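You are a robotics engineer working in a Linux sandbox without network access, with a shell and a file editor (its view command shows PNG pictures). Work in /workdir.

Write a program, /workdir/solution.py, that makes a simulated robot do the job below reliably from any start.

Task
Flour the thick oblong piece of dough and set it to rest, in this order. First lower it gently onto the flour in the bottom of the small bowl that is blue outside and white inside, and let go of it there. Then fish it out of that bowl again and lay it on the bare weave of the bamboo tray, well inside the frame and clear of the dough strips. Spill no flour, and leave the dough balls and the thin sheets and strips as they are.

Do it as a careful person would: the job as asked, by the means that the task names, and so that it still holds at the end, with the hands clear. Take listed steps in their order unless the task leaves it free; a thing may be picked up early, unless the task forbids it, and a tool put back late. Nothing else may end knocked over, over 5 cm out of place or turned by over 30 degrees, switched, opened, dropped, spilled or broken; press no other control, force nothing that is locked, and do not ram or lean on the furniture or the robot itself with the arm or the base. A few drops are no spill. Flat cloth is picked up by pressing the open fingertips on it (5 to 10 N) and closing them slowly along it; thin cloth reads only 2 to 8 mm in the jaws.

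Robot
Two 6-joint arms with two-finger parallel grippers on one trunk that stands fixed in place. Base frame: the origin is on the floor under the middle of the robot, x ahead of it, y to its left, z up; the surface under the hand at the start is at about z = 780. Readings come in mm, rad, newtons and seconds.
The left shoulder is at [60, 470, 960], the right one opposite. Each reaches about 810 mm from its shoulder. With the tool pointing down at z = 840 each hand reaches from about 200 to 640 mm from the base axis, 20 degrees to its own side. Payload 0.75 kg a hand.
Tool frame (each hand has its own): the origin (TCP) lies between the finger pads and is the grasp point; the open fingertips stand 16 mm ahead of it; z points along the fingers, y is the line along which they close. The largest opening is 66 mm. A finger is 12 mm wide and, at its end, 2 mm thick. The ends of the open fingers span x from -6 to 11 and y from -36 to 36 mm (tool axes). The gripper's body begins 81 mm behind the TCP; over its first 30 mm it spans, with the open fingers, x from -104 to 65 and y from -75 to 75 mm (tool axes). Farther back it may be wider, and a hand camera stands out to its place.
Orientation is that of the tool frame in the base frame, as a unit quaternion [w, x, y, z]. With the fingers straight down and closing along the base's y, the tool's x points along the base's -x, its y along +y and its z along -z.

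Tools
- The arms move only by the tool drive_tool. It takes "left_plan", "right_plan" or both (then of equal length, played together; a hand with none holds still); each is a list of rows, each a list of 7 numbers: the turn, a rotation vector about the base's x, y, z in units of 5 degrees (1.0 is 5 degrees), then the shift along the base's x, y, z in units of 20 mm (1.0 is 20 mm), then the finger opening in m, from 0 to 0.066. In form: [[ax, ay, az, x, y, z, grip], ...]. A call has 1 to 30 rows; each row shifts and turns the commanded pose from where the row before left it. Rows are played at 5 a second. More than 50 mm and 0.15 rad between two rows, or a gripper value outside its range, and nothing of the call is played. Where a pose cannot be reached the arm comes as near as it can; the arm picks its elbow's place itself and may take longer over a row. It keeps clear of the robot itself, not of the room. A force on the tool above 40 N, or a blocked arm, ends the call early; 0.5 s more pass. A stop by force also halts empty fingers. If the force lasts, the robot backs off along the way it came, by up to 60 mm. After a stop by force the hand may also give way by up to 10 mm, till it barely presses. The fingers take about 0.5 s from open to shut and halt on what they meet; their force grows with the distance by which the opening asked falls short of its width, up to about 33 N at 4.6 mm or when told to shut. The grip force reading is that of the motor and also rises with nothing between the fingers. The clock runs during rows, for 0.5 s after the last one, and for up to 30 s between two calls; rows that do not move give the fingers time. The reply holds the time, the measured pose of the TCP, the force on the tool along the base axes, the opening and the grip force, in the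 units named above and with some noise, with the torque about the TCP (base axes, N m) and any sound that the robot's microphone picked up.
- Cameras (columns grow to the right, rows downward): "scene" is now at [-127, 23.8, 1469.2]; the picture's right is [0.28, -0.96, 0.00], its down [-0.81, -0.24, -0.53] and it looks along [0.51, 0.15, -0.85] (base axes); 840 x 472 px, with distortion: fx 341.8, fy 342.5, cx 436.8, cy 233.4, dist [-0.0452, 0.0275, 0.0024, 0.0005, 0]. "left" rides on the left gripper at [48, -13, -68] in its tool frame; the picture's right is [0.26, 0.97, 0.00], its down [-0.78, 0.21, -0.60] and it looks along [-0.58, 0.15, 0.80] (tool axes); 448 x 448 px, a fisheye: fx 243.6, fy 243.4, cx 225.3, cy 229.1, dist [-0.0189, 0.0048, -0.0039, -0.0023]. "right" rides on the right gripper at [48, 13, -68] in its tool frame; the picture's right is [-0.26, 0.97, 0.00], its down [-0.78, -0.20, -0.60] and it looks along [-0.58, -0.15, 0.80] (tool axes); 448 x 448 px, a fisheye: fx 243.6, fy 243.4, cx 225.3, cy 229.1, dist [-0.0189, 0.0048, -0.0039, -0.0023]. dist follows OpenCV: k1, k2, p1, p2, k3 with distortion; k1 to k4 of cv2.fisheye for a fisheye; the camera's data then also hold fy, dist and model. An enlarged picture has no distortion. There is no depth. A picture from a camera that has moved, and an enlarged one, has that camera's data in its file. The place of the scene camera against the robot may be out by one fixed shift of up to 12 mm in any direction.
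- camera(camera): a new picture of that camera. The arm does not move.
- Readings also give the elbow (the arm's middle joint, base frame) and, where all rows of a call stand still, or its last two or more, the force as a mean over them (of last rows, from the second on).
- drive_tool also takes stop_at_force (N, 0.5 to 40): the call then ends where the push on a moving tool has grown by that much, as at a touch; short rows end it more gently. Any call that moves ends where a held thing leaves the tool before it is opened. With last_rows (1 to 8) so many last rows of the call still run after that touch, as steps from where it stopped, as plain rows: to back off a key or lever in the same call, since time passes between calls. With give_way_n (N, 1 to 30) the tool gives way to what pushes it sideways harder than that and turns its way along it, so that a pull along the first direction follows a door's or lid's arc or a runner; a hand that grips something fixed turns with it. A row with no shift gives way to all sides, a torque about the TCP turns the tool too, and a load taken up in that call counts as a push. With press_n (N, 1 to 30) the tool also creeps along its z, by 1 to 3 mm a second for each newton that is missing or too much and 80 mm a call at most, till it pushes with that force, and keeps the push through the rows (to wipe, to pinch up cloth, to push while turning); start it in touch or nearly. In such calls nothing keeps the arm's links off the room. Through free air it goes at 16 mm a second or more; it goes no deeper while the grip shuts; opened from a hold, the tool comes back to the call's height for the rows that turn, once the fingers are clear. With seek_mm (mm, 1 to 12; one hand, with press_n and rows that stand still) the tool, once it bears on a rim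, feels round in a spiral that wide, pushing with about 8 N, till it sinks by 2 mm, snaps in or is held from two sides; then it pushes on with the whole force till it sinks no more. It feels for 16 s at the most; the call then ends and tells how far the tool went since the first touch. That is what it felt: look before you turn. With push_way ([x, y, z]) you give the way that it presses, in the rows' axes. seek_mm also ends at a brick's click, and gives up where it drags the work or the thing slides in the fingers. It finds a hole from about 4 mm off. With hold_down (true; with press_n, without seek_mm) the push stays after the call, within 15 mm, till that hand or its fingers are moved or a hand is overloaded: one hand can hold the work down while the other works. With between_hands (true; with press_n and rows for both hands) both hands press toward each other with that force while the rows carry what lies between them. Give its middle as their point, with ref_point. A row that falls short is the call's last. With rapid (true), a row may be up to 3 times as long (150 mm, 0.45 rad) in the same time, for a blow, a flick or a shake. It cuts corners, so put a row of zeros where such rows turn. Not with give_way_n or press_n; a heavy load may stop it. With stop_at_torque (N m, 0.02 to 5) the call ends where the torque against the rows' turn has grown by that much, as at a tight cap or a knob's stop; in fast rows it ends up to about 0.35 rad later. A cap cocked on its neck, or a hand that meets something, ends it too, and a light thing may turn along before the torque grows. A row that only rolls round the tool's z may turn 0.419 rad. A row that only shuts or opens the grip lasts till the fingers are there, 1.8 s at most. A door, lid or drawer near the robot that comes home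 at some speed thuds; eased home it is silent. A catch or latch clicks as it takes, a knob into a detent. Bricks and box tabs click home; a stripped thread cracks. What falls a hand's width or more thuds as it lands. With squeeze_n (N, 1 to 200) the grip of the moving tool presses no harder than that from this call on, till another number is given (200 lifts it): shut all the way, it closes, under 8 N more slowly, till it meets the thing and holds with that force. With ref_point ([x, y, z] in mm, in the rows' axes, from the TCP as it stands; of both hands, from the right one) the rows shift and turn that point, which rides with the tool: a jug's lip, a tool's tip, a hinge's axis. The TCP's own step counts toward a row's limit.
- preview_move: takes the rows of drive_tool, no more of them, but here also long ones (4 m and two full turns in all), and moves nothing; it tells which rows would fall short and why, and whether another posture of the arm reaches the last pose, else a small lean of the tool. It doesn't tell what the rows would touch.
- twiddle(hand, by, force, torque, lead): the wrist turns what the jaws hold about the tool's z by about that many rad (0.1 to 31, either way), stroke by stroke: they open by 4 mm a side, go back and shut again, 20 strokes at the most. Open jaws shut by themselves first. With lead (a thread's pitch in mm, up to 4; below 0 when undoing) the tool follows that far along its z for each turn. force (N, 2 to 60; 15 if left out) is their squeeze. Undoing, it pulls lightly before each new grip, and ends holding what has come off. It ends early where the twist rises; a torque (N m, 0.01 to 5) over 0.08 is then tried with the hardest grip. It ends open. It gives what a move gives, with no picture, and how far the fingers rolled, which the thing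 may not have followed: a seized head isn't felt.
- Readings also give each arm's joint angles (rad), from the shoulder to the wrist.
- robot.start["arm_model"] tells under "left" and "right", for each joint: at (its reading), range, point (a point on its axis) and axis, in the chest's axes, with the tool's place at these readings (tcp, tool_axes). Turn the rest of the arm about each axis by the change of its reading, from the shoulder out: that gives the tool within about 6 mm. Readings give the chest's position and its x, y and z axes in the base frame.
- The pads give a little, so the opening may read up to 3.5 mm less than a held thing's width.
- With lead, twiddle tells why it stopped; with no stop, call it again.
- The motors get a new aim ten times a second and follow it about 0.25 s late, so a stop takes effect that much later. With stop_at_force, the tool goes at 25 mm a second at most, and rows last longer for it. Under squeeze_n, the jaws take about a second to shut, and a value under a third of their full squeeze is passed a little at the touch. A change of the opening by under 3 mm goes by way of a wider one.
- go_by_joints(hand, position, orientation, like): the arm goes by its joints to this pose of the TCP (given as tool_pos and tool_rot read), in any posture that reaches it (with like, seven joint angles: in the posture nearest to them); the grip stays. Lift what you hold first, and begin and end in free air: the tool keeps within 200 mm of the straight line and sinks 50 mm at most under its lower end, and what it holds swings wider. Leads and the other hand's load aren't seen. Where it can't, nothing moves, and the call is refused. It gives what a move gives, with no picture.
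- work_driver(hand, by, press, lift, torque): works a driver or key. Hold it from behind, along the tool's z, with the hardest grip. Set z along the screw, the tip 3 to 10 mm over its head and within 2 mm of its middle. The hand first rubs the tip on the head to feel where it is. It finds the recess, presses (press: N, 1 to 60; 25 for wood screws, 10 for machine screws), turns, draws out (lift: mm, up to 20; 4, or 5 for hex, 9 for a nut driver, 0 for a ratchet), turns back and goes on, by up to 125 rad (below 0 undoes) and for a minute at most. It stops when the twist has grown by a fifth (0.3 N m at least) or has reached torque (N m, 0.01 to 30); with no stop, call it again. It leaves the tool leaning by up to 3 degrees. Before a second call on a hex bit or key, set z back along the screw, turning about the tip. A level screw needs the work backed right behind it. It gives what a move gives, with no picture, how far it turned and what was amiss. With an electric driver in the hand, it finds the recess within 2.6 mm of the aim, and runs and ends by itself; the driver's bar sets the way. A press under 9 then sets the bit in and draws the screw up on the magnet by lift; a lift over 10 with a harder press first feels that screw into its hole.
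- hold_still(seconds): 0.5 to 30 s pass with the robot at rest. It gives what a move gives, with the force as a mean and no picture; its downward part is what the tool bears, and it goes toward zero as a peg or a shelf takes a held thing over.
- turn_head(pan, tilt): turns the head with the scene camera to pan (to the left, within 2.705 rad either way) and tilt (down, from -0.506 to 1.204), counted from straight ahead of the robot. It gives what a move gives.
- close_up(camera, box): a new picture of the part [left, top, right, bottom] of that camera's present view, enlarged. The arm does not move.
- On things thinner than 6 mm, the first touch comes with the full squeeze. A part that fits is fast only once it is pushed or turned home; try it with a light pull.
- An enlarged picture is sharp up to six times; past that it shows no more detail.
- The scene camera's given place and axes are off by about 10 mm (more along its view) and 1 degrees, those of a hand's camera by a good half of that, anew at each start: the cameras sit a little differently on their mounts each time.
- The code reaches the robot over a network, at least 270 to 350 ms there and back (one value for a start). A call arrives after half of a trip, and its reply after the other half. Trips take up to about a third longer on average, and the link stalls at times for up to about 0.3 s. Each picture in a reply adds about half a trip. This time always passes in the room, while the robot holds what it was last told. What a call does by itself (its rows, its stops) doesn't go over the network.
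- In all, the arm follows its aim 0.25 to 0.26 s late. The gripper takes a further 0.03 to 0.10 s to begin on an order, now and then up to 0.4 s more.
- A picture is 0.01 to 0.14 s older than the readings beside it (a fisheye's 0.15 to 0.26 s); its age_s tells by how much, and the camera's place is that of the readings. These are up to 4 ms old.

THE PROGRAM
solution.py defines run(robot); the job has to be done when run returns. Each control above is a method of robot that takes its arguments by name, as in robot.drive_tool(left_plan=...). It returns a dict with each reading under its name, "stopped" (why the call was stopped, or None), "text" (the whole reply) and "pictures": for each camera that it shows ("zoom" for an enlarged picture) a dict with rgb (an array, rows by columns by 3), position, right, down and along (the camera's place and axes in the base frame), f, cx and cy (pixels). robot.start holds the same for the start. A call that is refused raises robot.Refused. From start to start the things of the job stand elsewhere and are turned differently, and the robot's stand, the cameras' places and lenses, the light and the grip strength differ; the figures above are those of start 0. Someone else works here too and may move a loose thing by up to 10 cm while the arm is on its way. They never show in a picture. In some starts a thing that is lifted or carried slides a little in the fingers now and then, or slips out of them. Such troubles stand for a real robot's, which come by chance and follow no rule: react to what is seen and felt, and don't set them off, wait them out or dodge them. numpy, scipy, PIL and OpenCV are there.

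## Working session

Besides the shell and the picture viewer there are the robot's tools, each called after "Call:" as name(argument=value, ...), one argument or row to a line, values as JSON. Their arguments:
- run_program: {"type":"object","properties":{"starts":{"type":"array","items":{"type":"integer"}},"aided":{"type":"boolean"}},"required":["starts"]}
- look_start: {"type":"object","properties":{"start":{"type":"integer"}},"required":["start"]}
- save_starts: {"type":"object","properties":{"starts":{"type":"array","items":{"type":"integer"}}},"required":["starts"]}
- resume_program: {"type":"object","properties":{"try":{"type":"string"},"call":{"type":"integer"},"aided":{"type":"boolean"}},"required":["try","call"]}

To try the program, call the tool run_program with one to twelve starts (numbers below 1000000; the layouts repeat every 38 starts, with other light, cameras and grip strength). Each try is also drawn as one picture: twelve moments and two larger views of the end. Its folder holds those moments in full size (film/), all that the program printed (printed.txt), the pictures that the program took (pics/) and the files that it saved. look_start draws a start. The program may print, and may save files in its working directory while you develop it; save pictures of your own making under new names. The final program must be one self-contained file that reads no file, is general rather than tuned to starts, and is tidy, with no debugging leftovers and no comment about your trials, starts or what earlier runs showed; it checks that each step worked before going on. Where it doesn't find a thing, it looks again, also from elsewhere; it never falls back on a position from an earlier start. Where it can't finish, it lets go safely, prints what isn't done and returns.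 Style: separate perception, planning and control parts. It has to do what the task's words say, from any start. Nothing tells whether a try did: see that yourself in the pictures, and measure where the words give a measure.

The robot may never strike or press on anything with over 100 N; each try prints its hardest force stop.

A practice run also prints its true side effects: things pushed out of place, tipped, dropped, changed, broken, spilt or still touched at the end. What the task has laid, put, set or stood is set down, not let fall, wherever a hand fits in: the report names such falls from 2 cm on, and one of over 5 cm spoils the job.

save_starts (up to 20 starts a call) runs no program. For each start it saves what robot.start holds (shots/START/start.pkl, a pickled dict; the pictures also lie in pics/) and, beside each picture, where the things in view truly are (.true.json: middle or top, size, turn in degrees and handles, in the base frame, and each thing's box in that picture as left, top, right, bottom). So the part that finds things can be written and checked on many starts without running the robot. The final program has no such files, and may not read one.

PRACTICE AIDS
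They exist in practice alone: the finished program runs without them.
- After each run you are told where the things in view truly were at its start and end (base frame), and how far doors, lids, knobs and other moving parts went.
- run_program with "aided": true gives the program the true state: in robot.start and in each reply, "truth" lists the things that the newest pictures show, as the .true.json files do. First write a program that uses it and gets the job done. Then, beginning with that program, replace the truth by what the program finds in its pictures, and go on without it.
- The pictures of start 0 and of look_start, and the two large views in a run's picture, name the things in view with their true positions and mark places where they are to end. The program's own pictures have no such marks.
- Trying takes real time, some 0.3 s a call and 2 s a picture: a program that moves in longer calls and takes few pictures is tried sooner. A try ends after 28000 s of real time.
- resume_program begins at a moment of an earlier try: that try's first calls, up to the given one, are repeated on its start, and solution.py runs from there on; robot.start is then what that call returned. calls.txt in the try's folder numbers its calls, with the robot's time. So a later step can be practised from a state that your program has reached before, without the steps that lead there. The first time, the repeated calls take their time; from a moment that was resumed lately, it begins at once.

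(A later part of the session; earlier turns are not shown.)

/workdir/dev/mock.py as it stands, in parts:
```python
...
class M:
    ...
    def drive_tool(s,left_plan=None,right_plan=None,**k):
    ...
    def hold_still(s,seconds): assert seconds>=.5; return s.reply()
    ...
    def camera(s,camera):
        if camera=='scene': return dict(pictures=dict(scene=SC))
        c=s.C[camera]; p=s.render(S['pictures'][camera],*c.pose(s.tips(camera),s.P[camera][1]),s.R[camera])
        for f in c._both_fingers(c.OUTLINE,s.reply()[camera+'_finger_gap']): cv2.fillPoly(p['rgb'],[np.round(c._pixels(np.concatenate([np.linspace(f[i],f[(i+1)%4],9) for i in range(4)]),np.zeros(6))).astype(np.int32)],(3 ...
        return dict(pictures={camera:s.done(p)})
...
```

View /workdir/runs/096_start294/film.png

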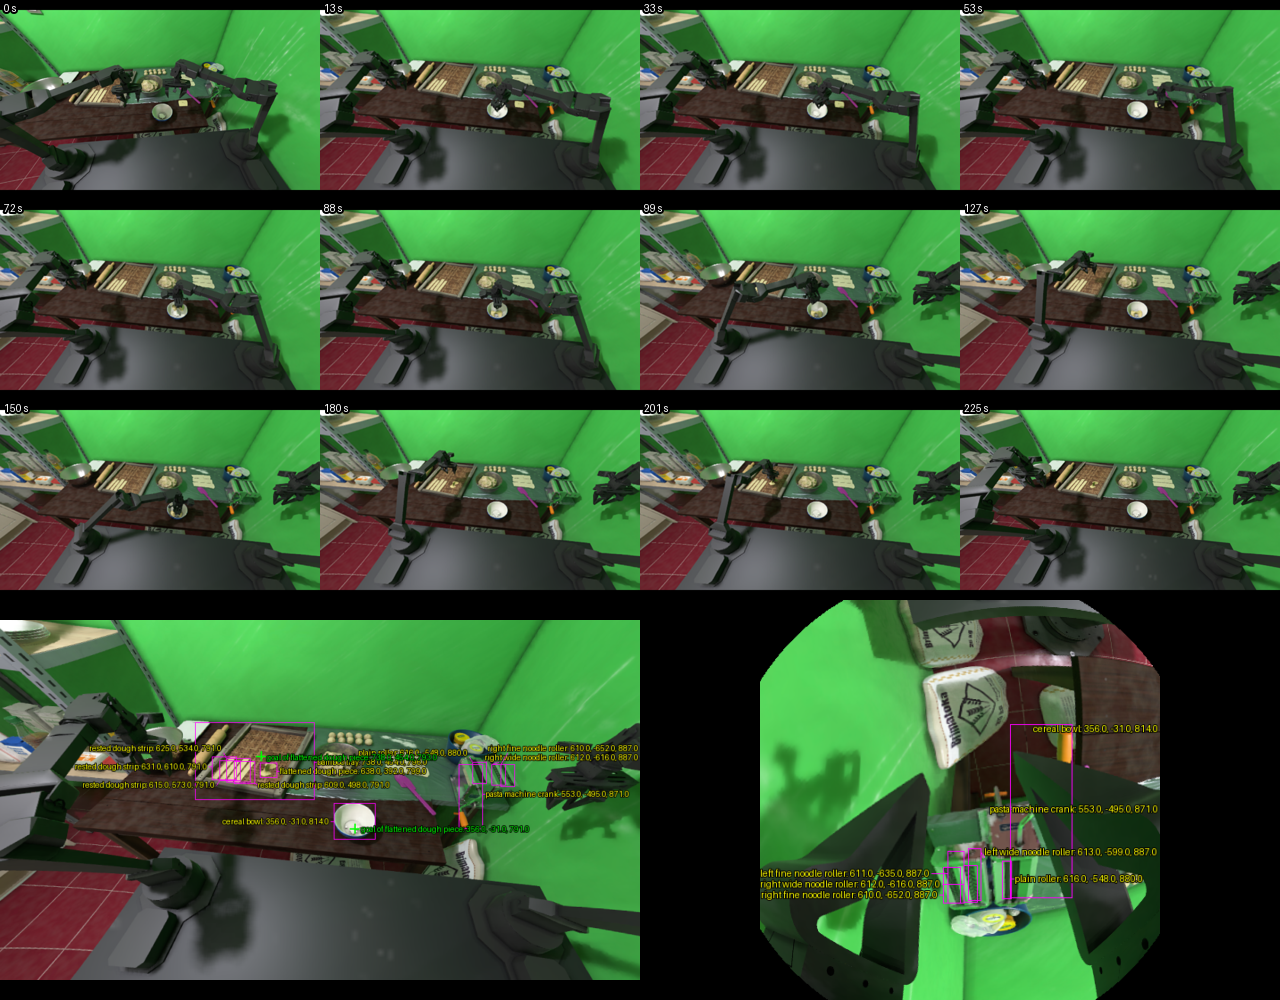

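```bash
cd /workdir; cat dev/jx.py | head -40; cat > /tmp/exp.py <<'E'
import numpy as np
def run(robot):
    h='left'
    def show(tag,r): print(tag,r.get('t'),r.get(h+'_tool_pos'),r.get(h+'_finger_gap'),r.get(h+'_finger_force'),r.get('stopped'))
    def pic():
        r=robot.camera(camera=h)
        print('   pic',[(t['name'],t['centre']) for t in r.get('truth',[]) if t['name'].startswith('flatt')])
    pic()
    for _ in range(6): show('hold',robot.hold_still(seconds=0.5))
    pic()
    show('tighten',robot.drive_tool(left_plan=[[0,0,0,0,0,0,0.003]]*4,squeeze_n=2.0))
    pic()
    for _ in range(3): show('hold',robot.hold_still(seconds=0.5))
    pic()
E
cp /tmp/exp.py solution.py
```

```text
import sys
open('/workdir/solution.py','w').write('''
def run(robot):
    side=%r
    def show(t,r): print(t,r[side+'_tool_pos'][2],r[side+'_finger_gap'],r[side+'_finger_force'],'t',r['t'],(r['stopped'] or '')[:30])
    def j(gs,sq=None,dz=0):
        k={} if sq is None else dict(squeeze_n=sq)
        r=robot.drive_tool(**{side+'_plan':[[0,0,0,0,0,dz/20/len(gs),g/1000] for g in gs]},**k); show(f'j{gs[-1]}',r); return r[side+'_finger_force']
    def h(s=1): show('h',robot.hold_still(seconds=s))
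    %s
'''%(sys.argv[1],sys.argv[2]))
```

Call:
resume_program(
  try="096_start294",
  call=90,
  aided=true,
)

```text
start 294: the program ran to its end; ended at 180 s after 14 calls; force stops 0; side effects: none; picture: runs/097_start294/film.png
truly, at the start (base frame, mm): flattened dough piece middle [477.0, -215.0, 784.0]; cereal bowl middle [356.0, -31.0, 814.0], turned -36.0 degrees; bamboo tray middle [738.0, 454.0, 796.0], turned 83.0 degrees; purple spatula middle [572.0, -296.0, 784.0], turned -151.0 degrees; floury dough bowl middle [658.0, 58.0, 827.0], turned -90.0 degrees; dough lump middle [666.0, 74.0, 827.0]
truly, at the end (base frame, mm): flattened dough piece middle [639.0, 390.0, 799.0]; cereal bowl middle [356.0, -31.0, 814.0], turned -36.0 degrees; bamboo tray middle [738.0, 454.0, 796.0], turned 83.0 degrees; rested dough strip middle [609.0, 498.0, 791.0], its own corners [[685.0, 472.0, 790.0], [689.0, 499.0, 791.0], [533.0, 522.0, 791.0], [529.0, 496.0, 791.0]], 100% lying open; rested dough strip middle [625.0, 534.0, 791.0], its own corners [[711.0, 508.0, 790.0], [714.0, 539.0, 791.0], [539.0, 559.0, 791.0], [535.0, 528.0, 791.0]], 100% lying open; rested dough strip middle [615.0, 573.0, 791.0], its own corners [[687.0, 550.0, 790.0], [690.0, 576.0, 790.0], [543.0, 596.0, 790.0], [540.0, 570.0, 790.0]], 100% lying open; rested dough strip middle [631.0, 610.0, 791.0], its own corners [[710.0, 581.0, 791.0], [714.0, 610.0, 791.0], [551.0, 637.0, 790.0], [547.0, 609.0, 791.0]], 100% lying open; pasta machine crank middle [553.0, -495.0, 871.0], turned to -0.0 degrees (shut 0.0, open 360.0); dough lump middle [666.0, 74.0, 827.0]; floury dough bowl middle [658.0, 58.0, 827.0], turned -90.0 degrees; left wide noodle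 roller middle [613.0, -599.0, 887.0], turned to 0.0 degrees (shut 0.0, open 360.0); right wide noodle roller middle [612.0, -616.0, 887.0], turned to 0.0 degrees (shut 0.0, open 360.0); plain roller middle [616.0, -548.0, 880.0], turned to -0.0 degrees (shut 0.0, open 360.0); left fine noodle roller middle [611.0, -635.0, 887.0], turned to 0.0 degrees (shut 0.0, open 360.0); dough ball middle [847.0, 105.0, 797.0]; right fine noodle roller middle [610.0, -652.0, 887.0], turned to 0.0 degrees (shut 0.0, open 360.0)
truly, parts that move: pasta machine crank turns from 0 (shut) to 360 (open) degrees: -0 at the start, -0 to -0 on the way, -0 at the end; right wide noodle roller turns from 0 (shut) to 360 (open) degrees: 0 at the start, 0 to 0 on the way, 0 at the end; left fine noodle roller turns from 0 (shut) to 360 (open) degrees: 0 at the start, 0 to 0 on the way, 0 at the end; plain roller turns from 0 (shut) to 360 (open) degrees: -0 at the start, -0 to -0 on the way, -0 at the end; right fine noodle roller turns from 0 (shut) to 360 (open) degrees: 0 at the start, 0 to 0 on the way, 0 at the end; left wide noodle roller turns from 0 (shut) to 360 (open) degrees: 0 at the start, 0 to 0 on the way, 0 at the end
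   pic [('flattened dough piece', [639.0, 390.0, 799.0])]
hold 166.4 [640.4, 392.8, 881.2] 6.9 0.0 None
hold 167.8 [640.6, 392.8, 881.2] 6.9 0.0 None
hold 169.1 [640.7, 392.9, 881.3] 6.9 0.1 None
hold 170.4 [640.8, 392.9, 881.2] 6.9 0.1 None
hold 171.7 [640.9, 392.9, 881.1] 6.9 0.0 None
hold 173.1 [641.0, 393.0, 881.1] 6.9 0.2 None
   pic [('flattened dough piece', [639.0, 390.0, 799.0])]
tighten 175.6 [641.0, 392.3, 880.9] 1.8 0.0 None
   pic [('flattened dough piece', [639.0, 390.0, 799.0])]
hold 177.3 [641.0, 392.4, 880.8] 1.8 0.1 None
hold 178.6 [641.0, 392.5, 880.7] 1.8 0.1 None
hold 179.9 [641.1, 392.6, 880.5] 1.8 0.1 None
   pic [('flattened dough piece', [639.0, 390.0, 799.0])]
```

```bash
cd /workdir/dev; cat > rx.py <<'E'
"""rx.py run from to side [split] : replays logged calls from+1..to, with a hand picture after each"""
import sys,pickle
L=pickle.load(open(f'/workdir/runs/{sys.argv[1]}/log.pkl','rb'))
calls=[(n,k) for n,k,r in L[int(sys.argv[2])+1:int(sys.argv[3])+1]]
open('/workdir/solution.py','w').write('''
import numpy as np
CALLS=%r
def run(robot):
    h=%r
    now=robot.start
    def pic():
        r=robot.camera(camera=h)
        print('   pic',[np.round(np.array(t['centre'])-now[h+'_tool_pos']).tolist() for t in r.get('truth',[]) if t['name'].startswith('flatt')])
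    if h+'_tool_pos' in now: pic()
    for n,k in CALLS:
        r=getattr(robot,n)(**k)
        if h+'_tool_pos' in r:
            now=r; print(n,r.get('t'),r.get(h+'_tool_pos'),r.get(h+'_finger_gap'),r.get(h+'_finger_force'),r.get('stopped')); pic()
'''%(calls,sys.argv[4]))
E
python rx.py 096_start294 84 90 left; grep -c np.float ../solution.py
```

```text
0
```

Call:
resume_program(
  try="096_start294",
  call=84,
  aided=true,
)

```text
start 294: the program ran to its end; ended at 167 s after 13 calls; force stops 0; side effects: none; picture: runs/098_start294/film.png
truly, at the start (base frame, mm): flattened dough piece middle [477.0, -215.0, 784.0]; cereal bowl middle [356.0, -31.0, 814.0], turned -36.0 degrees; bamboo tray middle [738.0, 454.0, 796.0], turned 83.0 degrees; purple spatula middle [572.0, -296.0, 784.0], turned -151.0 degrees; floury dough bowl middle [658.0, 58.0, 827.0], turned -90.0 degrees; dough lump middle [666.0, 74.0, 827.0]
truly, at the end (base frame, mm): flattened dough piece middle [354.0, -25.0, 801.0]; cereal bowl middle [356.0, -31.0, 814.0], turned -36.0 degrees; bamboo tray middle [738.0, 454.0, 796.0], turned 83.0 degrees; rested dough strip middle [609.0, 498.0, 791.0], its own corners [[685.0, 472.0, 790.0], [689.0, 499.0, 791.0], [533.0, 522.0, 791.0], [529.0, 496.0, 791.0]], 100% lying open; rested dough strip middle [625.0, 534.0, 791.0], its own corners [[711.0, 508.0, 790.0], [714.0, 539.0, 791.0], [539.0, 559.0, 791.0], [535.0, 528.0, 791.0]], 100% lying open; rested dough strip middle [615.0, 573.0, 791.0], its own corners [[687.0, 550.0, 790.0], [690.0, 576.0, 790.0], [543.0, 596.0, 790.0], [540.0, 570.0, 790.0]], 100% lying open; rested dough strip middle [631.0, 610.0, 791.0], its own corners [[710.0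, 581.0, 791.0], [714.0, 610.0, 791.0], [551.0, 637.0, 790.0], [547.0, 609.0, 791.0]], 100% lying open; pasta machine crank middle [553.0, -495.0, 871.0], turned to -0.0 degrees (shut 0.0, open 360.0); dough lump middle [666.0, 74.0, 827.0]; floury dough bowl middle [658.0, 58.0, 827.0], turned -90.0 degrees; left wide noodle roller middle [613.0, -599.0, 887.0], turned to 0.0 degrees (shut 0.0, open 360.0); right wide noodle roller middle [612.0, -616.0, 887.0], turned to 0.0 degrees (shut 0.0, open 360.0); plain roller middle [616.0, -548.0, 880.0], turned to -0.0 degrees (shut 0.0, open 360.0); left fine noodle roller middle [611.0, -635.0, 887.0], turned to 0.0 degrees (shut 0.0, open 360.0); right fine noodle roller middle [610.0, -652.0, 887.0], turned to 0.0 degrees (shut 0.0, open 360.0); dough ball middle [847.0, 105.0, 797.0]
truly, parts that move: pasta machine crank turns from 0 (shut) to 360 (open) degrees: -0 at the start, -0 to -0 on the way, -0 at the end; right wide noodle roller turns from 0 (shut) to 360 (open) degrees: 0 at the start, 0 to 0 on the way, 0 at the end; left fine noodle roller turns from 0 (shut) to 360 (open) degrees: 0 at the start, 0 to 0 on the way, 0 at the end; plain roller turns from 0 (shut) to 360 (open) degrees: -0 at the start, -0 to -0 on the way, -0 at the end; right fine noodle roller turns from 0 (shut) to 360 (open) degrees: 0 at the start, 0 to 0 on the way, 0 at the end; left wide noodle roller turns from 0 (shut) to 360 (open) degrees: 0 at the start, 0 to 0 on the way, 0 at the end
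   pic [[-5.0, -10.0, -14.0]]
drive_tool 153.6 [360.6, -17.7, 861.5] 6.5 0.1 None
   pic [[-7.0, -7.0, -60.0]]
hold_still 155.4 [360.6, -17.3, 861.8] 6.5 0.0 None
   pic [[-7.0, -8.0, -61.0]]
drive_tool 157.2 [360.7, -17.0, 890.7] 6.5 0.0 None
   pic [[-7.0, -8.0, -90.0]]
drive_tool 161.5 [424.7, 333.5, 907.7] 6.5 0.1 None
   pic [[-71.0, -358.0, -107.0]]
drive_tool 164.8 [638.9, 392.2, 881.1] 6.5 0.1 None
   pic [[-285.0, -417.0, -80.0]]
hold_still 166.6 [639.9, 392.5, 881.5] 6.5 0.1 None
   pic [[-286.0, -418.0, -80.0]]
```

```bash
cd /workdir/dev; python rx.py 096_start294 88 90 left; for r in 065_start158 065_start177 066_start199 066_start218; do echo $r; cat ../runs/$r/printed.txt | head; awk '{printf "%s:%s ", $1, substr($4,1,2)} END{print ""}' ../runs/$r/calls.txt; done
```

```text
065_start158
Looking again, since the left hand has lost the dough.
Done: the floured dough rests on the tray's bare weave.
1:dr 2:dr 3:tu 4:ca 5:cl 6:dr 7:ca 8:dr 9:ca 10:dr 11:ca 12:dr 13:ca 14:dr 15:dr 16:ca 17:dr 18:ca 19:dr 20:ca 21:dr 22:ca 23:dr 24:ca 25:dr 26:dr 27:dr 28:dr 29:dr 30:dr 31:dr 32:ho 33:dr 34:dr 35:dr 36:dr 37:dr 38:dr 39:dr 40:dr 41:dr 42:dr 43:dr 44:dr 45:dr 46:dr 47:dr 48:cl 49:dr 50:ca 51:dr 52:ca 53:dr 54:ca 55:dr 56:ca 57:dr 58:dr 59:ca 60:dr 61:ca 62:dr 63:ca 64:dr 65:ca 66:dr 67:dr 68:dr 69:dr 70:dr 71:dr 72:dr 73:dr 74:dr 75:dr 76:ca 77:dr 78:ca 79:dr 80:ca 81:dr 82:dr 83:dr 84:dr 85:dr 86:dr 87:dr 88:dr 89:dr 90:dr 91:cl 92:dr 93:ca 94:cl 95:dr 96:ca 97:cl 98:dr 99:dr 100:dr 101:dr 102:dr 103:dr 104:dr 105:dr 106:dr 107:ho 108:dr 109:ho 110:dr 111:dr 112:dr 113:cl 114:dr 115:ca 116:cl 117:dr 118:ca 119:cl 120:dr 121:dr 122:dr 123:dr 124:dr 125:dr 126:dr 127:dr 128:dr 129:dr 130:dr 131:dr 132:dr 133:cl 134:dr 135:dr 136:dr 137:dr 138:dr 139:dr 140:dr 141:dr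 142:dr 143:dr 144:cl 
065_start177
Looking again, since the left hand has lost the dough.
Done: the floured dough rests on the tray's bare weave.
1:dr 2:dr 3:tu 4:ca 5:cl 6:dr 7:ca 8:dr 9:ca 10:dr 11:ca 12:dr 13:ca 14:dr 15:dr 16:ca 17:dr 18:ca 19:dr 20:ca 21:dr 22:ca 23:dr 24:ca 25:dr 26:dr 27:dr 28:dr 29:dr 30:ho 31:dr 32:dr 33:dr 34:dr 35:dr 36:dr 37:dr 38:dr 39:dr 40:dr 41:dr 42:dr 43:dr 44:dr 45:dr 46:cl 47:dr 48:ca 49:dr 50:ca 51:dr 52:ca 53:dr 54:ca 55:dr 56:dr 57:ca 58:dr 59:ca 60:dr 61:ca 62:dr 63:ca 64:dr 65:dr 66:dr 67:dr 68:dr 69:dr 70:dr 71:ho 72:dr 73:dr 74:dr 75:dr 76:ca 77:dr 78:ca 79:dr 80:ca 81:dr 82:dr 83:dr 84:dr 85:dr 86:dr 87:dr 88:dr 89:dr 90:cl 91:dr 92:ca 93:cl 94:dr 95:ca 96:cl 97:dr 98:dr 99:dr 100:dr 101:dr 102:dr 103:dr 104:dr 105:dr 106:ho 107:ho 108:dr 109:ho 110:dr 111:dr 112:dr 113:cl 114:dr 115:ca 116:cl 117:dr 118:ca 119:cl 120:dr 121:dr 122:dr 123:dr 124:dr 125:dr 126:dr 127:dr 128:dr 129:dr 130:dr 131:dr 132:dr 133:cl 134:dr 135:dr 136:dr 137:dr 138:dr 139:dr 140:dr 141:dr 142:dr 143:dr 144:cl 
066_start199
Looking again, since the left hand has lost the dough.
Done: the floured dough rests on the tray's bare weave.
1:dr 2:dr 3:tu 4:ca 5:cl 6:dr 7:ca 8:dr 9:ca 10:dr 11:ca 12:dr 13:ca 14:dr 15:dr 16:dr 17:cl 18:dr 19:ca 20:dr 21:ca 22:dr 23:ca 24:dr 25:ca 26:dr 27:ca 28:dr 29:dr 30:dr 31:dr 32:dr 33:dr 34:dr 35:ho 36:dr 37:dr 38:dr 39:dr 40:dr 41:ca 42:dr 43:ca 44:dr 45:ca 46:dr 47:dr 48:dr 49:dr 50:dr 51:dr 52:dr 53:dr 54:dr 55:dr 56:cl 57:dr 58:ca 59:dr 60:ca 61:dr 62:ca 63:dr 64:ca 65:dr 66:dr 67:dr 68:cl 69:dr 70:ca 71:cl 72:dr 73:ca 74:cl 75:dr 76:dr 77:dr 78:dr 79:dr 80:dr 81:dr 82:dr 83:dr 84:ho 85:ho 86:dr 87:ho 88:dr 89:dr 90:dr 91:cl 92:dr 93:ca 94:cl 95:dr 96:ca 97:cl 98:dr 99:dr 100:dr 101:dr 102:dr 103:dr 104:dr 105:dr 106:dr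 107:dr 108:dr 109:dr 110:dr 111:cl 112:dr 113:ho 114:dr 115:dr 116:dr 117:dr 118:dr 119:dr 120:dr 121:dr 122:dr 123:dr 124:cl 
066_start218
Looking again, since the right hand has lost the dough.
Done: the floured dough rests on the tray's bare weave.
1:dr 2:dr 3:tu 4:ca 5:cl 6:dr 7:ca 8:dr 9:ca 10:dr 11:ca 12:dr 13:ca 14:dr 15:dr 16:dr 17:cl 18:dr 19:ca 20:dr 21:ca 22:dr 23:ca 24:dr 25:ca 26:dr 27:ca 28:dr 29:dr 30:dr 31:dr 32:dr 33:ho 34:dr 35:dr 36:dr 37:dr 38:dr 39:ho 40:ho 41:dr 42:ho 43:dr 44:dr 45:dr 46:cl 47:dr 48:ca 49:cl 50:dr 51:ca 52:cl 53:dr 54:dr 55:dr 56:dr 57:dr 58:dr 59:dr 60:ho 61:dr 62:dr 63:dr 64:dr 65:dr 66:ca 67:dr 68:ca 69:dr 70:ca 71:dr 72:dr 73:dr 74:dr 75:dr 76:dr 77:dr 78:dr 79:dr 80:dr 81:cl 82:dr 83:ca 84:dr 85:ca 86:dr 87:ca 88:dr 89:ca 90:dr 91:dr 92:dr 93:cl 94:dr 95:ca 96:cl 97:dr 98:ca 99:cl 100:dr 101:dr 102:dr 103:dr 104:dr 105:dr 106:dr 107:dr 108:dr 109:ho 110:dr 111:ho 112:dr 113:dr 114:dr 115:dr 116:dr 117:cl 118:dr 119:dr 120:dr 121:dr 122:dr 123:dr 124:dr 125:dr 126:dr 127:dr 128:cl 129:dr 130:ca 131:dr 132:dr 
```

Call:
resume_program(
  try="096_start294",
  call=88,
  aided=true,
)

```text
start 294: the program ran to its end; ended at 166 s after 5 calls; force stops 0; side effects: none; picture: runs/099_start294/film.png
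truly, at the start (base frame, mm): flattened dough piece middle [477.0, -215.0, 784.0]; cereal bowl middle [356.0, -31.0, 814.0], turned -36.0 degrees; bamboo tray middle [738.0, 454.0, 796.0], turned 83.0 degrees; purple spatula middle [572.0, -296.0, 784.0], turned -151.0 degrees; floury dough bowl middle [658.0, 58.0, 827.0], turned -90.0 degrees; dough lump middle [666.0, 74.0, 827.0]
truly, at the end (base frame, mm): flattened dough piece middle [639.0, 390.0, 799.0]; cereal bowl middle [356.0, -31.0, 814.0], turned -36.0 degrees; bamboo tray middle [738.0, 454.0, 796.0], turned 83.0 degrees; rested dough strip middle [609.0, 498.0, 791.0], its own corners [[685.0, 472.0, 790.0], [689.0, 499.0, 791.0], [533.0, 522.0, 791.0], [529.0, 496.0, 791.0]], 100% lying open; rested dough strip middle [625.0, 534.0, 791.0], its own corners [[711.0, 508.0, 790.0], [714.0, 539.0, 791.0], [539.0, 559.0, 791.0], [535.0, 528.0, 791.0]], 100% lying open; rested dough strip middle [615.0, 573.0, 791.0], its own corners [[687.0, 550.0, 790.0], [690.0, 576.0, 790.0], [543.0, 596.0, 790.0], [540.0, 570.0, 790.0]], 100% lying open; rested dough strip middle [631.0, 610.0, 791.0], its own corners [[710.0, 581.0, 791.0], [714.0, 610.0, 791.0], [551.0, 637.0, 790.0], [547.0, 609.0, 791.0]], 100% lying open; pasta machine crank middle [553.0, -495.0, 871.0], turned to -0.0 degrees (shut 0.0, open 360.0); dough lump middle [666.0, 74.0, 827.0]; floury dough bowl middle [658.0, 58.0, 827.0], turned -90.0 degrees; left wide noodle roller middle [613.0, -599.0, 887.0], turned to 0.0 degrees (shut 0.0, open 360.0); right wide noodle roller middle [612.0, -616.0, 887.0], turned to 0.0 degrees (shut 0.0, open 360.0); plain roller middle [616.0, -548.0, 880.0], turned to -0.0 degrees (shut 0.0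, open 360.0); left fine noodle roller middle [611.0, -635.0, 887.0], turned to 0.0 degrees (shut 0.0, open 360.0); dough ball middle [847.0, 105.0, 797.0]; right fine noodle roller middle [610.0, -652.0, 887.0], turned to 0.0 degrees (shut 0.0, open 360.0)
truly, parts that move: pasta machine crank turns from 0 (shut) to 360 (open) degrees: -0 at the start, -0 to -0 on the way, -0 at the end; left wide noodle roller turns from 0 (shut) to 360 (open) degrees: 0 at the start, 0 to 0 on the way, 0 at the end; right wide noodle roller turns from 0 (shut) to 360 (open) degrees: 0 at the start, 0 to 0 on the way, 0 at the end; plain roller turns from 0 (shut) to 360 (open) degrees: -0 at the start, -0 to -0 on the way, -0 at the end; left fine noodle roller turns from 0 (shut) to 360 (open) degrees: 0 at the start, 0 to 0 on the way, 0 at the end; right fine noodle roller turns from 0 (shut) to 360 (open) degrees: 0 at the start, 0 to 0 on the way, 0 at the end
   pic [[-2.0, -5.0, -20.0]]
drive_tool 163.8 [639.4, 392.0, 881.1] 7.0 0.0 None
   pic [[-0.0, -2.0, -82.0]]
hold_still 165.8 [640.1, 392.1, 881.4] 7.0 0.1 None
   pic [[-1.0, -2.0, -82.0]]
```

```bash
cd /workdir/dev; cat > hx.py <<'E'
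"""hx.py side 'pinch code' : pinch variant, then lift and swing, with truth"""
import sys
open('/workdir/solution.py','w').write('''
import numpy as np
def run(robot):
    side=%r; now={}; out=[]
    def show(t,r): now.update(r); out.append(f"{t}:{r[side+'_finger_gap']}/{r[side+'_finger_force']}"+('STOP' if r['stopped'] else '')); return r[side+'_finger_force']
    def j(gs,sq=None,d=(0,0,0)):
        k={} if sq is None else dict(squeeze_n=sq); now['g']=gs[-1]
        return show(f'j{gs[-1]:.1f}' if not any(d) else 'mv',robot.drive_tool(**{side+'_plan':[[0,0,0]+[x/20/len(gs) for x in d]+[g/1000] for g in gs]},**k))
    def ramp(g): return j(list(np.linspace(38,g,int((38-g)/3.6)+1)[1:]),200)
    def h(s=.5): return show('h',robot.hold_still(seconds=s))
    def pic():
        r=robot.camera(camera=side)
        out.append(f"z{now[side+'_tool_pos'][2]-16:.0f}"+str([np.round(np.array(t['centre'])-now[side+'_tool_pos']).astype(int).tolist() for t in r.get('truth',[]) if t['name'].startswith('flatt')][0]))
    %s
    pic(); g=now['g']
    j([g]*7,d=(0,0,48)); j([g]*3,d=(0,0,30)); pic()
    s=1 if side=='left' else -1
    for _ in range(2):
        j([g]*6,d=(0,150*s,0)); j([g]*6,d=(0,-150*s,0))
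    pic(); print(' '.join(out))
'''%(sys.argv[1],sys.argv[2]))
E
for s in 254 266 267 271 272 274 277 278 280 285 290 294; do echo $s $(grep -B1 grip_by_steps ../runs/096_start$s/printed.txt | head -1 | cut -d' ' -f1) $(grep -A1 grip_by_steps ../runs/096_start$s/printed.txt | tail -1 | cut -d' ' -f3); done
python hx.py left "ramp(15.8); [j([g],200) for g in (12.2,8.6,5,5)]"
```

```text
254 [116] l
266 [108] l
267 [85] l
271 [80] l
272 [115] l
274 [109] l
277 [79] l
278 [80] l
280 [88] r
285 [64] r
290 [114] l
294 [79] l
```

Call:
resume_program(
  try="096_start294",
  call=79,
  aided=true,
)

```text
start 294: the program ran to its end; ended at 165 s after 14 calls; force stops 0; side effects: dough piece is still touched; picture: runs/100_start294/film.png
truly, at the start (base frame, mm): flattened dough piece middle [477.0, -215.0, 784.0]; cereal bowl middle [356.0, -31.0, 814.0], turned -36.0 degrees; bamboo tray middle [738.0, 454.0, 796.0], turned 83.0 degrees; purple spatula middle [572.0, -296.0, 784.0], turned -151.0 degrees; floury dough bowl middle [658.0, 58.0, 827.0], turned -90.0 degrees; dough lump middle [666.0, 74.0, 827.0]
truly, at the end (base frame, mm): flattened dough piece middle [358.0, -30.0, 882.0]; cereal bowl middle [356.0, -31.0, 814.0], turned -36.0 degrees; bamboo tray middle [738.0, 454.0, 796.0], turned 83.0 degrees; pasta machine crank middle [553.0, -495.0, 871.0], turned to -0.0 degrees (shut 0.0, open 360.0); floury dough bowl middle [658.0, 58.0, 827.0], turned -90.0 degrees; dough lump middle [666.0, 74.0, 827.0]; left wide noodle roller middle [613.0, -599.0, 887.0], turned to 0.0 degrees (shut 0.0, open 360.0); right wide noodle roller middle [612.0, -616.0, 887.0], turned to 0.0 degrees (shut 0.0, open 360.0); plain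 roller middle [616.0, -548.0, 880.0], turned to -0.0 degrees (shut 0.0, open 360.0); left fine noodle roller middle [611.0, -635.0, 887.0], turned to 0.0 degrees (shut 0.0, open 360.0); purple spatula middle [572.0, -296.0, 784.0], turned -151.0 degrees; right fine noodle roller middle [610.0, -652.0, 887.0], turned to 0.0 degrees (shut 0.0, open 360.0)
truly, parts that move: pasta machine crank turns from 0 (shut) to 360 (open) degrees: -0 at the start, -0 to -0 on the way, -0 at the end; right wide noodle roller turns from 0 (shut) to 360 (open) degrees: 0 at the start, 0 to 0 on the way, 0 at the end; left fine noodle roller turns from 0 (shut) to 360 (open) degrees: 0 at the start, 0 to 0 on the way, 0 at the end; plain roller turns from 0 (shut) to 360 (open) degrees: -0 at the start, -0 to -0 on the way, -0 at the end; right fine noodle roller turns from 0 (shut) to 360 (open) degrees: 0 at the start, 0 to 0 on the way, 0 at the end; left wide noodle roller turns from 0 (shut) to 360 (open) degrees: 0 at the start, 0 to 0 on the way, 0 at the end
j15.8:15.8/0.4 j12.2:11.7/0.2 j8.6:8.6/0.7 j5.0:5.1/6.7STOP j5.0:5.0/6.1 z799[-5, -10, -14] mv:5.0/1.8 mv:5.0/2.0 z859[-5, -11, -16] mv:5.1/1.3 mv:5.1/1.6 mv:5.1/1.6 mv:5.1/1.6 z885[-5, -11, -19]
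```

```bash
cd /workdir/dev; python hx.py left "ramp(15.8); [j([g],200) for g in (12.2,8.6)]; j([4.5],2); j([4.5])"
```

```text
(no output)
```

Call:
resume_program(
  try="096_start294",
  call=79,
  aided=true,
)

```text
start 294: the program ran to its end; ended at 165 s after 14 calls; force stops 0; side effects: dough piece is still touched; picture: runs/101_start294/film.png
truly, at the start (base frame, mm): flattened dough piece middle [477.0, -215.0, 784.0]; cereal bowl middle [356.0, -31.0, 814.0], turned -36.0 degrees; bamboo tray middle [738.0, 454.0, 796.0], turned 83.0 degrees; purple spatula middle [572.0, -296.0, 784.0], turned -151.0 degrees; floury dough bowl middle [658.0, 58.0, 827.0], turned -90.0 degrees; dough lump middle [666.0, 74.0, 827.0]
truly, at the end (base frame, mm): flattened dough piece middle [358.0, -29.0, 877.0]; cereal bowl middle [356.0, -31.0, 814.0], turned -36.0 degrees; bamboo tray middle [738.0, 454.0, 796.0], turned 83.0 degrees; pasta machine crank middle [553.0, -495.0, 871.0], turned to -0.0 degrees (shut 0.0, open 360.0); floury dough bowl middle [658.0, 58.0, 827.0], turned -90.0 degrees; dough lump middle [666.0, 74.0, 827.0]; left wide noodle roller middle [613.0, -599.0, 887.0], turned to 0.0 degrees (shut 0.0, open 360.0); right wide noodle roller middle [612.0, -616.0, 887.0], turned to 0.0 degrees (shut 0.0, open 360.0); plain roller middle [616.0, -548.0, 880.0], turned to -0.0 degrees (shut 0.0, open 360.0); left fine noodle roller middle [611.0, -635.0, 887.0], turned to 0.0 degrees (shut 0.0, open 360.0); purple spatula middle [572.0, -296.0, 784.0], turned -151.0 degrees; right fine noodle roller middle [610.0, -652.0, 887.0], turned to 0.0 degrees (shut 0.0, open 360.0)
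truly, parts that move: pasta machine crank turns from 0 (shut) to 360 (open) degrees: -0 at the start, -0 to -0 on the way, -0 at the end; left wide noodle roller turns from 0 (shut) to 360 (open) degrees: 0 at the start, 0 to 0 on the way, 0 at the end; right wide noodle roller turns from 0 (shut) to 360 (open) degrees: 0 at the start, 0 to 0 on the way, 0 at the end; plain roller turns from 0 (shut) to 360 (open) degrees: -0 at the start, -0 to -0 on the way, -0 at the end; left fine noodle roller turns from 0 (shut) to 360 (open) degrees: 0 at the start, 0 to 0 on the way, 0 at the end; right fine noodle roller turns from 0 (shut) to 360 (open) degrees: 0 at the start, 0 to 0 on the way, 0 at the end
j15.8:15.8/0.4 j12.2:11.7/0.2 j8.6:8.6/0.7 j4.5:5.8/3.7 j4.5:5.8/3.4 z799[-5, -10, -14] mv:5.6/3.5 mv:5.6/2.9 z854[-5, -9, -18] mv:5.6/2.9 mv:5.6/3.2 mv:5.6/3.1 mv:5.6/2.8 z880[-5, -10, -19]
```

Call:
resume_program(
  try="096_start266",
  call=108,
  aided=true,
)

```text
start 266: the program ran to its end; ended at 205 s after 14 calls; force stops 0; side effects: dough piece is still touched; picture: runs/102_start266/film.png
truly, at the start (base frame, mm): flattened dough piece middle [427.0, -165.0, 784.0]; cereal bowl middle [283.0, 183.0, 814.0], turned -112.0 degrees; bamboo tray middle [730.0, 472.0, 796.0], turned -90.0 degrees; floury dough bowl middle [608.0, 108.0, 827.0], turned -90.0 degrees; dough lump middle [616.0, 124.0, 827.0]; purple spatula middle [522.0, -246.0, 784.0], turned -151.0 degrees
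truly, at the end (base frame, mm): flattened dough piece middle [280.0, 188.0, 873.0]; cereal bowl middle [283.0, 183.0, 814.0], turned -112.0 degrees; bamboo tray middle [730.0, 472.0, 796.0], turned -90.0 degrees; pasta machine crank middle [503.0, -445.0, 871.0], turned to -0.0 degrees (shut 0.0, open 360.0); left fine noodle roller middle [561.0, -585.0, 887.0], turned to 0.0 degrees (shut 0.0, open 360.0); right wide noodle roller middle [562.0, -567.0, 887.0], turned to 0.0 degrees (shut 0.0, open 360.0); right fine noodle roller middle [560.0, -602.0, 887.0], turned to 0.0 degrees (shut 0.0, open 360.0); left wide noodle roller middle [563.0, -550.0, 887.0], turned to 0.0 degrees (shut 0.0, open 360.0); plain roller middle [566.0, -498.0, 880.0], turned to -0.0 degrees (shut 0.0, open 360.0); floury dough bowl middle [608.0, 108.0, 827.0], turned -90.0 degrees; dough lump middle [616.0, 124.0, 827.0]; thickness dial middle [668.0, -486.0, 880.0], turned to 45.0 degrees (shut 0.0, open 270.0)
truly, parts that move: pasta machine crank turns from 0 (shut) to 360 (open) degrees: -0 at the start, -0 to -0 on the way, -0 at the end; right wide noodle roller turns from 0 (shut) to 360 (open) degrees: 0 at the start, 0 to 0 on the way, 0 at the end; left fine noodle roller turns from 0 (shut) to 360 (open) degrees: 0 at the start, 0 to 0 on the way, 0 at the end; right fine noodle roller turns from 0 (shut) to 360 (open) degrees: 0 at the start, 0 to 0 on the way, 0 at the end; plain roller turns from 0 (shut) to 360 (open) degrees: -0 at the start, -0 to -0 on the way, -0 at the end; thickness dial turns from 0 (shut) to 270 (open) degrees: 45 at the start, 45 to 45 on the way, 45 at the end; left wide noodle roller turns from 0 (shut) to 360 (open) degrees: 0 at the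 start, 0 to 0 on the way, 0 at the end
j15.8:15.5/0.4 j12.2:11.0/1.5 j8.6:8.5/2.6 j4.5:8.4/1.7 j4.5:8.4/2.3 z801[2, 2, -16] mv:8.3/1.9 mv:8.0/2.4 z866[0, 3, -19] mv:8.0/1.7 mv:8.0/1.9 mv:8.0/1.9 mv:8.0/1.6 z877[1, 2, -20]
```

Call:
resume_program(
  try="096_start274",
  call=109,
  aided=true,
)

```text
start 274: the program ran to its end; ended at 221 s after 14 calls; force stops 0; side effects: dough piece is still touched; picture: runs/103_start274/film.png
truly, at the start (base frame, mm): flattened dough piece middle [477.0, -215.0, 784.0]; cereal bowl middle [326.0, 125.0, 814.0], turned -133.0 degrees; bamboo tray middle [780.0, 422.0, 796.0], turned -90.0 degrees; floury dough bowl middle [658.0, 58.0, 827.0], turned -90.0 degrees; dough lump middle [666.0, 74.0, 827.0]; purple spatula middle [572.0, -296.0, 784.0], turned -151.0 degrees
truly, at the end (base frame, mm): flattened dough piece middle [325.0, 129.0, 880.0]; cereal bowl middle [326.0, 125.0, 814.0], turned -133.0 degrees; bamboo tray middle [780.0, 422.0, 796.0], turned -90.0 degrees; pasta machine crank middle [553.0, -495.0, 871.0], turned to -0.0 degrees (shut 0.0, open 360.0); floury dough bowl middle [658.0, 58.0, 827.0], turned -90.0 degrees; dough lump middle [666.0, 74.0, 827.0]; left wide noodle roller middle [613.0, -600.0, 887.0], turned to 0.0 degrees (shut 0.0, open 360.0); right wide noodle roller middle [612.0, -617.0, 887.0], turned to 0.0 degrees (shut 0.0, open 360.0); left fine noodle roller middle [611.0, -635.0, 887.0], turned to 0.0 degrees (shut 0.0, open 360.0); plain roller middle [616.0, -548.0, 880.0], turned to -0.0 degrees (shut 0.0, open 360.0); right fine noodle roller middle [610.0, -652.0, 887.0], turned to 0.0 degrees (shut 0.0, open 360.0)
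truly, parts that move: pasta machine crank turns from 0 (shut) to 360 (open) degrees: -0 at the start, -0 to -0 on the way, -0 at the end; plain roller turns from 0 (shut) to 360 (open) degrees: -0 at the start, -0 to -0 on the way, -0 at the end; left wide noodle roller turns from 0 (shut) to 360 (open) degrees: 0 at the start, 0 to 0 on the way, 0 at the end; right wide noodle roller turns from 0 (shut) to 360 (open) degrees: 0 at the start, 0 to 0 on the way, 0 at the end; left fine noodle roller turns from 0 (shut) to 360 (open) degrees: 0 at the start, 0 to 0 on the way, 0 at the end; right fine noodle roller turns from 0 (shut) to 360 (open) degrees: 0 at the start, 0 to 0 on the way, 0 at the end
j15.8:15.5/0.0 j12.2:12.8/0.0 j8.6:8.9/0.7 j4.5:5.3/2.1 j4.5:5.3/2.1 z803[2, 3, -15] mv:5.3/1.9 mv:5.3/2.0 z865[2, 4, -17] mv:5.3/2.1 mv:5.3/2.2 mv:5.3/1.7 mv:5.3/1.3 z881[3, 2, -17]
```

Call:
resume_program(
  try="096_start267",
  call=85,
  aided=true,
)

```text
start 267: the program ran to its end; ended at 173 s after 14 calls; force stops 0; side effects: dough piece is still touched; picture: runs/104_start267/film.png
truly, at the start (base frame, mm): flattened dough piece middle [427.0, -215.0, 784.0]; cereal bowl middle [280.0, 116.0, 814.0], turned -58.0 degrees; bamboo tray middle [742.0, 454.0, 796.0], turned 89.0 degrees; floury dough bowl middle [608.0, 58.0, 827.0], turned -90.0 degrees; dough lump middle [616.0, 74.0, 827.0]; purple spatula middle [522.0, -296.0, 784.0], turned -151.0 degrees
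truly, at the end (base frame, mm): flattened dough piece middle [280.0, 118.0, 876.0]; cereal bowl middle [280.0, 116.0, 814.0], turned -58.0 degrees; bamboo tray middle [742.0, 454.0, 796.0], turned 89.0 degrees; pasta machine crank middle [503.0, -495.0, 871.0], turned to -0.0 degrees (shut 0.0, open 360.0); left wide noodle roller middle [563.0, -600.0, 887.0], turned to 0.0 degrees (shut 0.0, open 360.0); right wide noodle roller middle [562.0, -617.0, 887.0], turned to 0.0 degrees (shut 0.0, open 360.0); plain roller middle [566.0, -548.0, 880.0], turned to -0.0 degrees (shut 0.0, open 360.0); left fine noodle roller middle [561.0, -635.0, 887.0], turned to 0.0 degrees (shut 0.0, open 360.0); right fine noodle roller middle [560.0, -652.0, 887.0], turned to 0.0 degrees (shut 0.0, open 360.0); floury dough bowl middle [608.0, 58.0, 827.0], turned -90.0 degrees; dough lump middle [616.0, 74.0, 827.0]; thickness dial middle [668.0, -536.0, 880.0], turned to 45.0 degrees (shut 0.0, open 270.0)
truly, parts that move: pasta machine crank turns from 0 (shut) to 360 (open) degrees: -0 at the start, -0 to -0 on the way, -0 at the end; right wide noodle roller turns from 0 (shut) to 360 (open) degrees: 0 at the start, 0 to 0 on the way, 0 at the end; plain roller turns from 0 (shut) to 360 (open) degrees: -0 at the start, -0 to -0 on the way, -0 at the end; right fine noodle roller turns from 0 (shut) to 360 (open) degrees: 0 at the start, 0 to 0 on the way, 0 at the end; thickness dial turns from 0 (shut) to 270 (open) degrees: 45 at the start, 45 to 45 on the way, 45 at the end; left wide noodle roller turns from 0 (shut) to 360 (open) degrees: 0 at the start, 0 to 0 on the way, 0 at the end; left fine noodle roller turns from 0 (shut) to 360 (open) degrees: 0 at the start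, 0 to 0 on the way, 0 at the end
j15.8:15.5/0.3 j12.2:12.0/0.8 j8.6:8.6/0.8 j4.5:8.6/1.3 j4.5:5.6/1.8STOP z802[-2, 1, -18] mv:5.6/1.8 mv:5.6/2.2 z866[-2, 2, -22] mv:5.6/1.6 mv:5.6/1.9 mv:5.6/2.1 mv:5.6/1.7 z883[-2, 0, -23]
```

Call:
resume_program(
  try="096_start277",
  call=79,
  aided=true,
)

```text
start 277: the program ran to its end; ended at 173 s after 14 calls; force stops 0; side effects: dough piece is still touched; picture: runs/105_start277/film.png
truly, at the start (base frame, mm): flattened dough piece middle [427.0, -265.0, 784.0]; cereal bowl middle [324.0, 48.0, 814.0], turned -136.0 degrees; bamboo tray middle [743.0, 414.0, 796.0], turned 89.0 degrees; dough lump middle [616.0, 24.0, 827.0]; floury dough bowl middle [608.0, 8.0, 827.0], turned -90.0 degrees; rested dough strip middle [610.0, 443.0, 791.0], its own corners [[689.0, 426.0, 790.0], [689.0, 453.0, 791.0], [532.0, 460.0, 791.0], [531.0, 433.0, 791.0]], 100% lying open
truly, at the end (base frame, mm): flattened dough piece middle [320.0, 48.0, 881.0]; cereal bowl middle [324.0, 48.0, 814.0], turned -136.0 degrees; bamboo tray middle [743.0, 414.0, 796.0], turned 89.0 degrees; pasta machine crank middle [503.0, -545.0, 871.0], turned to -0.0 degrees (shut 0.0, open 360.0); floury dough bowl middle [608.0, 8.0, 827.0], turned -90.0 degrees; dough lump middle [616.0, 24.0, 827.0]; plain roller middle [566.0, -598.0, 880.0], turned to -0.0 degrees (shut 0.0, open 360.0); left wide noodle roller middle [563.0, -650.0, 887.0], turned to 0.0 degrees (shut 0.0, open 360.0); right wide noodle roller middle [562.0, -667.0, 887.0], turned to 0.0 degrees (shut 0.0, open 360.0); left fine noodle roller middle [561.0, -685.0, 887.0], turned to 0.0 degrees (shut 0.0, open 360.0); right fine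 noodle roller middle [560.0, -702.0, 887.0], turned to 0.0 degrees (shut 0.0, open 360.0); thickness dial middle [668.0, -586.0, 880.0], turned to 45.0 degrees (shut 0.0, open 270.0); purple spatula middle [522.0, -346.0, 784.0], turned -151.0 degrees
truly, parts that move: pasta machine crank turns from 0 (shut) to 360 (open) degrees: -0 at the start, -0 to -0 on the way, -0 at the end; thickness dial turns from 0 (shut) to 270 (open) degrees: 45 at the start, 45 to 45 on the way, 45 at the end; plain roller turns from 0 (shut) to 360 (open) degrees: -0 at the start, -0 to -0 on the way, -0 at the end; left wide noodle roller turns from 0 (shut) to 360 (open) degrees: 0 at the start, 0 to 0 on the way, 0 at the end; right wide noodle roller turns from 0 (shut) to 360 (open) degrees: 0 at the start, 0 to 0 on the way, 0 at the end; left fine noodle roller turns from 0 (shut) to 360 (open) degrees: 0 at the start, 0 to 0 on the way, 0 at the end; right fine noodle roller turns from 0 (shut) to 360 (open) degrees: 0 at the start, 0 to 0 on the way, 0 at the end
j15.8:16.0/0.3 j12.2:12.0/0.6 j8.6:11.9/0.0 j4.5:4.9/3.7STOP j4.5:4.9/3.2 z802[0, -3, -18] mv:5.1/3.5 mv:5.1/3.1 z865[1, -3, -20] mv:5.1/3.3 mv:5.0/3.7 mv:5.0/3.5 mv:5.0/2.9 z885[0, -4, -21]
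```

Call:
resume_program(
  try="096_start290",
  call=114,
  aided=true,
)

```text
start 290: the program ran to its end; ended at 219 s after 14 calls; force stops 0; side effects: dough piece is still touched; picture: runs/106_start290/film.png
truly, at the start (base frame, mm): flattened dough piece middle [427.0, -215.0, 784.0]; cereal bowl middle [376.0, 146.0, 814.0], turned -96.0 degrees; bamboo tray middle [730.0, 422.0, 796.0], turned -90.0 degrees; floury dough bowl middle [608.0, 58.0, 827.0], turned -90.0 degrees; dough lump middle [616.0, 74.0, 827.0]; purple spatula middle [522.0, -296.0, 784.0], turned -151.0 degrees
truly, at the end (base frame, mm): flattened dough piece middle [374.0, 147.0, 875.0]; cereal bowl middle [376.0, 146.0, 814.0], turned -96.0 degrees; bamboo tray middle [730.0, 422.0, 796.0], turned -90.0 degrees; floury dough bowl middle [608.0, 58.0, 827.0], turned -90.0 degrees; dough lump middle [616.0, 74.0, 827.0]; pasta machine crank middle [503.0, -495.0, 871.0], turned to -0.0 degrees (shut 0.0, open 360.0); left wide noodle roller middle [563.0, -600.0, 887.0], turned to 0.0 degrees (shut 0.0, open 360.0); right wide noodle roller middle [562.0, -617.0, 887.0], turned to 0.0 degrees (shut 0.0, open 360.0); plain roller middle [566.0, -548.0, 880.0], turned to -0.0 degrees (shut 0.0, open 360.0); left fine noodle roller middle [561.0, -635.0, 887.0], turned to 0.0 degrees (shut 0.0, open 360.0); right fine noodle roller middle [560.0, -652.0, 887.0], turned to 0.0 degrees (shut 0.0, open 360.0); thickness dial middle [668.0, -536.0, 880.0], turned to 45.0 degrees (shut 0.0, open 270.0)
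truly, parts that move: pasta machine crank turns from 0 (shut) to 360 (open) degrees: -0 at the start, -0 to -0 on the way, -0 at the end; right fine noodle roller turns from 0 (shut) to 360 (open) degrees: 0 at the start, 0 to 0 on the way, 0 at the end; thickness dial turns from 0 (shut) to 270 (open) degrees: 45 at the start, 45 to 45 on the way, 45 at the end; kitchen scale tare button slides from 0 (shut) to 2 (open) mm: -0 at the start, -0 to -0 on the way, -0 at the end; left wide noodle roller turns from 0 (shut) to 360 (open) degrees: 0 at the start, 0 to 0 on the way, 0 at the end; left fine noodle roller turns from 0 (shut) to 360 (open) degrees: 0 at the start, 0 to 0 on the way, 0 at the end; right wide noodle roller turns from 0 (shut) to 360 (open) degrees: 0 at the start, 0 to 0 on the way, 0 at the end; plain roller turns from 0 (shut) to 360 (open) degrees: -0 at the start, -0 to -0 on the way, -0 at the end
j15.8:15.5/0.0 j12.2:12.8/0.0 j8.6:9.2/0.5 j4.5:5.7/2.4 j4.5:5.7/1.5 z801[-7, -6, -16] mv:5.6/2.1 mv:5.6/1.7 z859[-7, -5, -18] mv:5.6/2.8 mv:5.6/2.2 mv:5.6/1.8 mv:5.6/2.0 z878[-6, -7, -19]
```

Call:
resume_program(
  try="096_start280",
  call=123,
  aided=true,
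)

```text
start 280: the program ran to its end; ended at 241 s after 14 calls; force stops 0; side effects: dough piece is still touched; picture: runs/107_start280/film.png
truly, at the start (base frame, mm): flattened dough piece middle [427.0, -265.0, 784.0]; cereal bowl middle [361.0, -108.0, 814.0], turned 54.0 degrees; bamboo tray middle [730.0, 373.0, 796.0], turned -90.0 degrees; floury dough bowl middle [608.0, 8.0, 827.0], turned -90.0 degrees; dough lump middle [616.0, 24.0, 827.0]; purple spatula middle [522.0, -346.0, 784.0], turned -151.0 degrees
truly, at the end (base frame, mm): flattened dough piece middle [304.0, 81.0, 863.0]; cereal bowl middle [361.0, -108.0, 814.0], turned 54.0 degrees; bamboo tray middle [730.0, 373.0, 796.0], turned -90.0 degrees; pasta machine crank middle [503.0, -545.0, 871.0], turned to -0.0 degrees (shut 0.0, open 360.0); floury dough bowl middle [608.0, 8.0, 827.0], turned -90.0 degrees; dough lump middle [616.0, 24.0, 827.0]; plain roller middle [566.0, -598.0, 880.0], turned to -0.0 degrees (shut 0.0, open 360.0); left wide noodle roller middle [563.0, -649.0, 887.0], turned to 0.0 degrees (shut 0.0, open 360.0); right wide noodle roller middle [562.0, -666.0, 887.0], turned to 0.0 degrees (shut 0.0, open 360.0); left fine noodle roller middle [561.0, -685.0, 887.0], turned to 0.0 degrees (shut 0.0, open 360.0); right fine noodle roller middle [560.0, -702.0, 887.0], turned to 0.0 degrees (shut 0.0, open 360.0); thickness dial middle [668.0, -586.0, 880.0], turned to 45.0 degrees (shut 0.0, open 270.0); purple spatula middle [522.0, -346.0, 784.0], turned -151.0 degrees
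truly, parts that move: pasta machine crank turns from 0 (shut) to 360 (open) degrees: -0 at the start, -0 to -0 on the way, -0 at the end; plain roller turns from 0 (shut) to 360 (open) degrees: -0 at the start, -0 to -0 on the way, -0 at the end; right wide noodle roller turns from 0 (shut) to 360 (open) degrees: 0 at the start, 0 to 0 on the way, 0 at the end; left fine noodle roller turns from 0 (shut) to 360 (open) degrees: 0 at the start, 0 to 0 on the way, 0 at the end; right fine noodle roller turns from 0 (shut) to 360 (open) degrees: 0 at the start, 0 to 0 on the way, 0 at the end; left wide noodle roller turns from 0 (shut) to 360 (open) degrees: 0 at the start, 0 to 0 on the way, 0 at the end; thickness dial turns from 0 (shut) to 270 (open) degrees: 45 at the start, 45 to 45 on the way, 45 at the end
j15.8:15.5/0.8 j12.2:13.8/0.0 j8.6:8.8/0.4 j4.5:5.4/3.2 j4.5:5.4/4.0 z784[-2, -10, -12] mv:5.3/2.9 mv:5.3/3.2 z841[-2, -9, -12] mv:5.3/3.1 mv:5.3/2.6 mv:5.3/3.4 mv:5.3/3.0 z861[-1, -10, -14]
```

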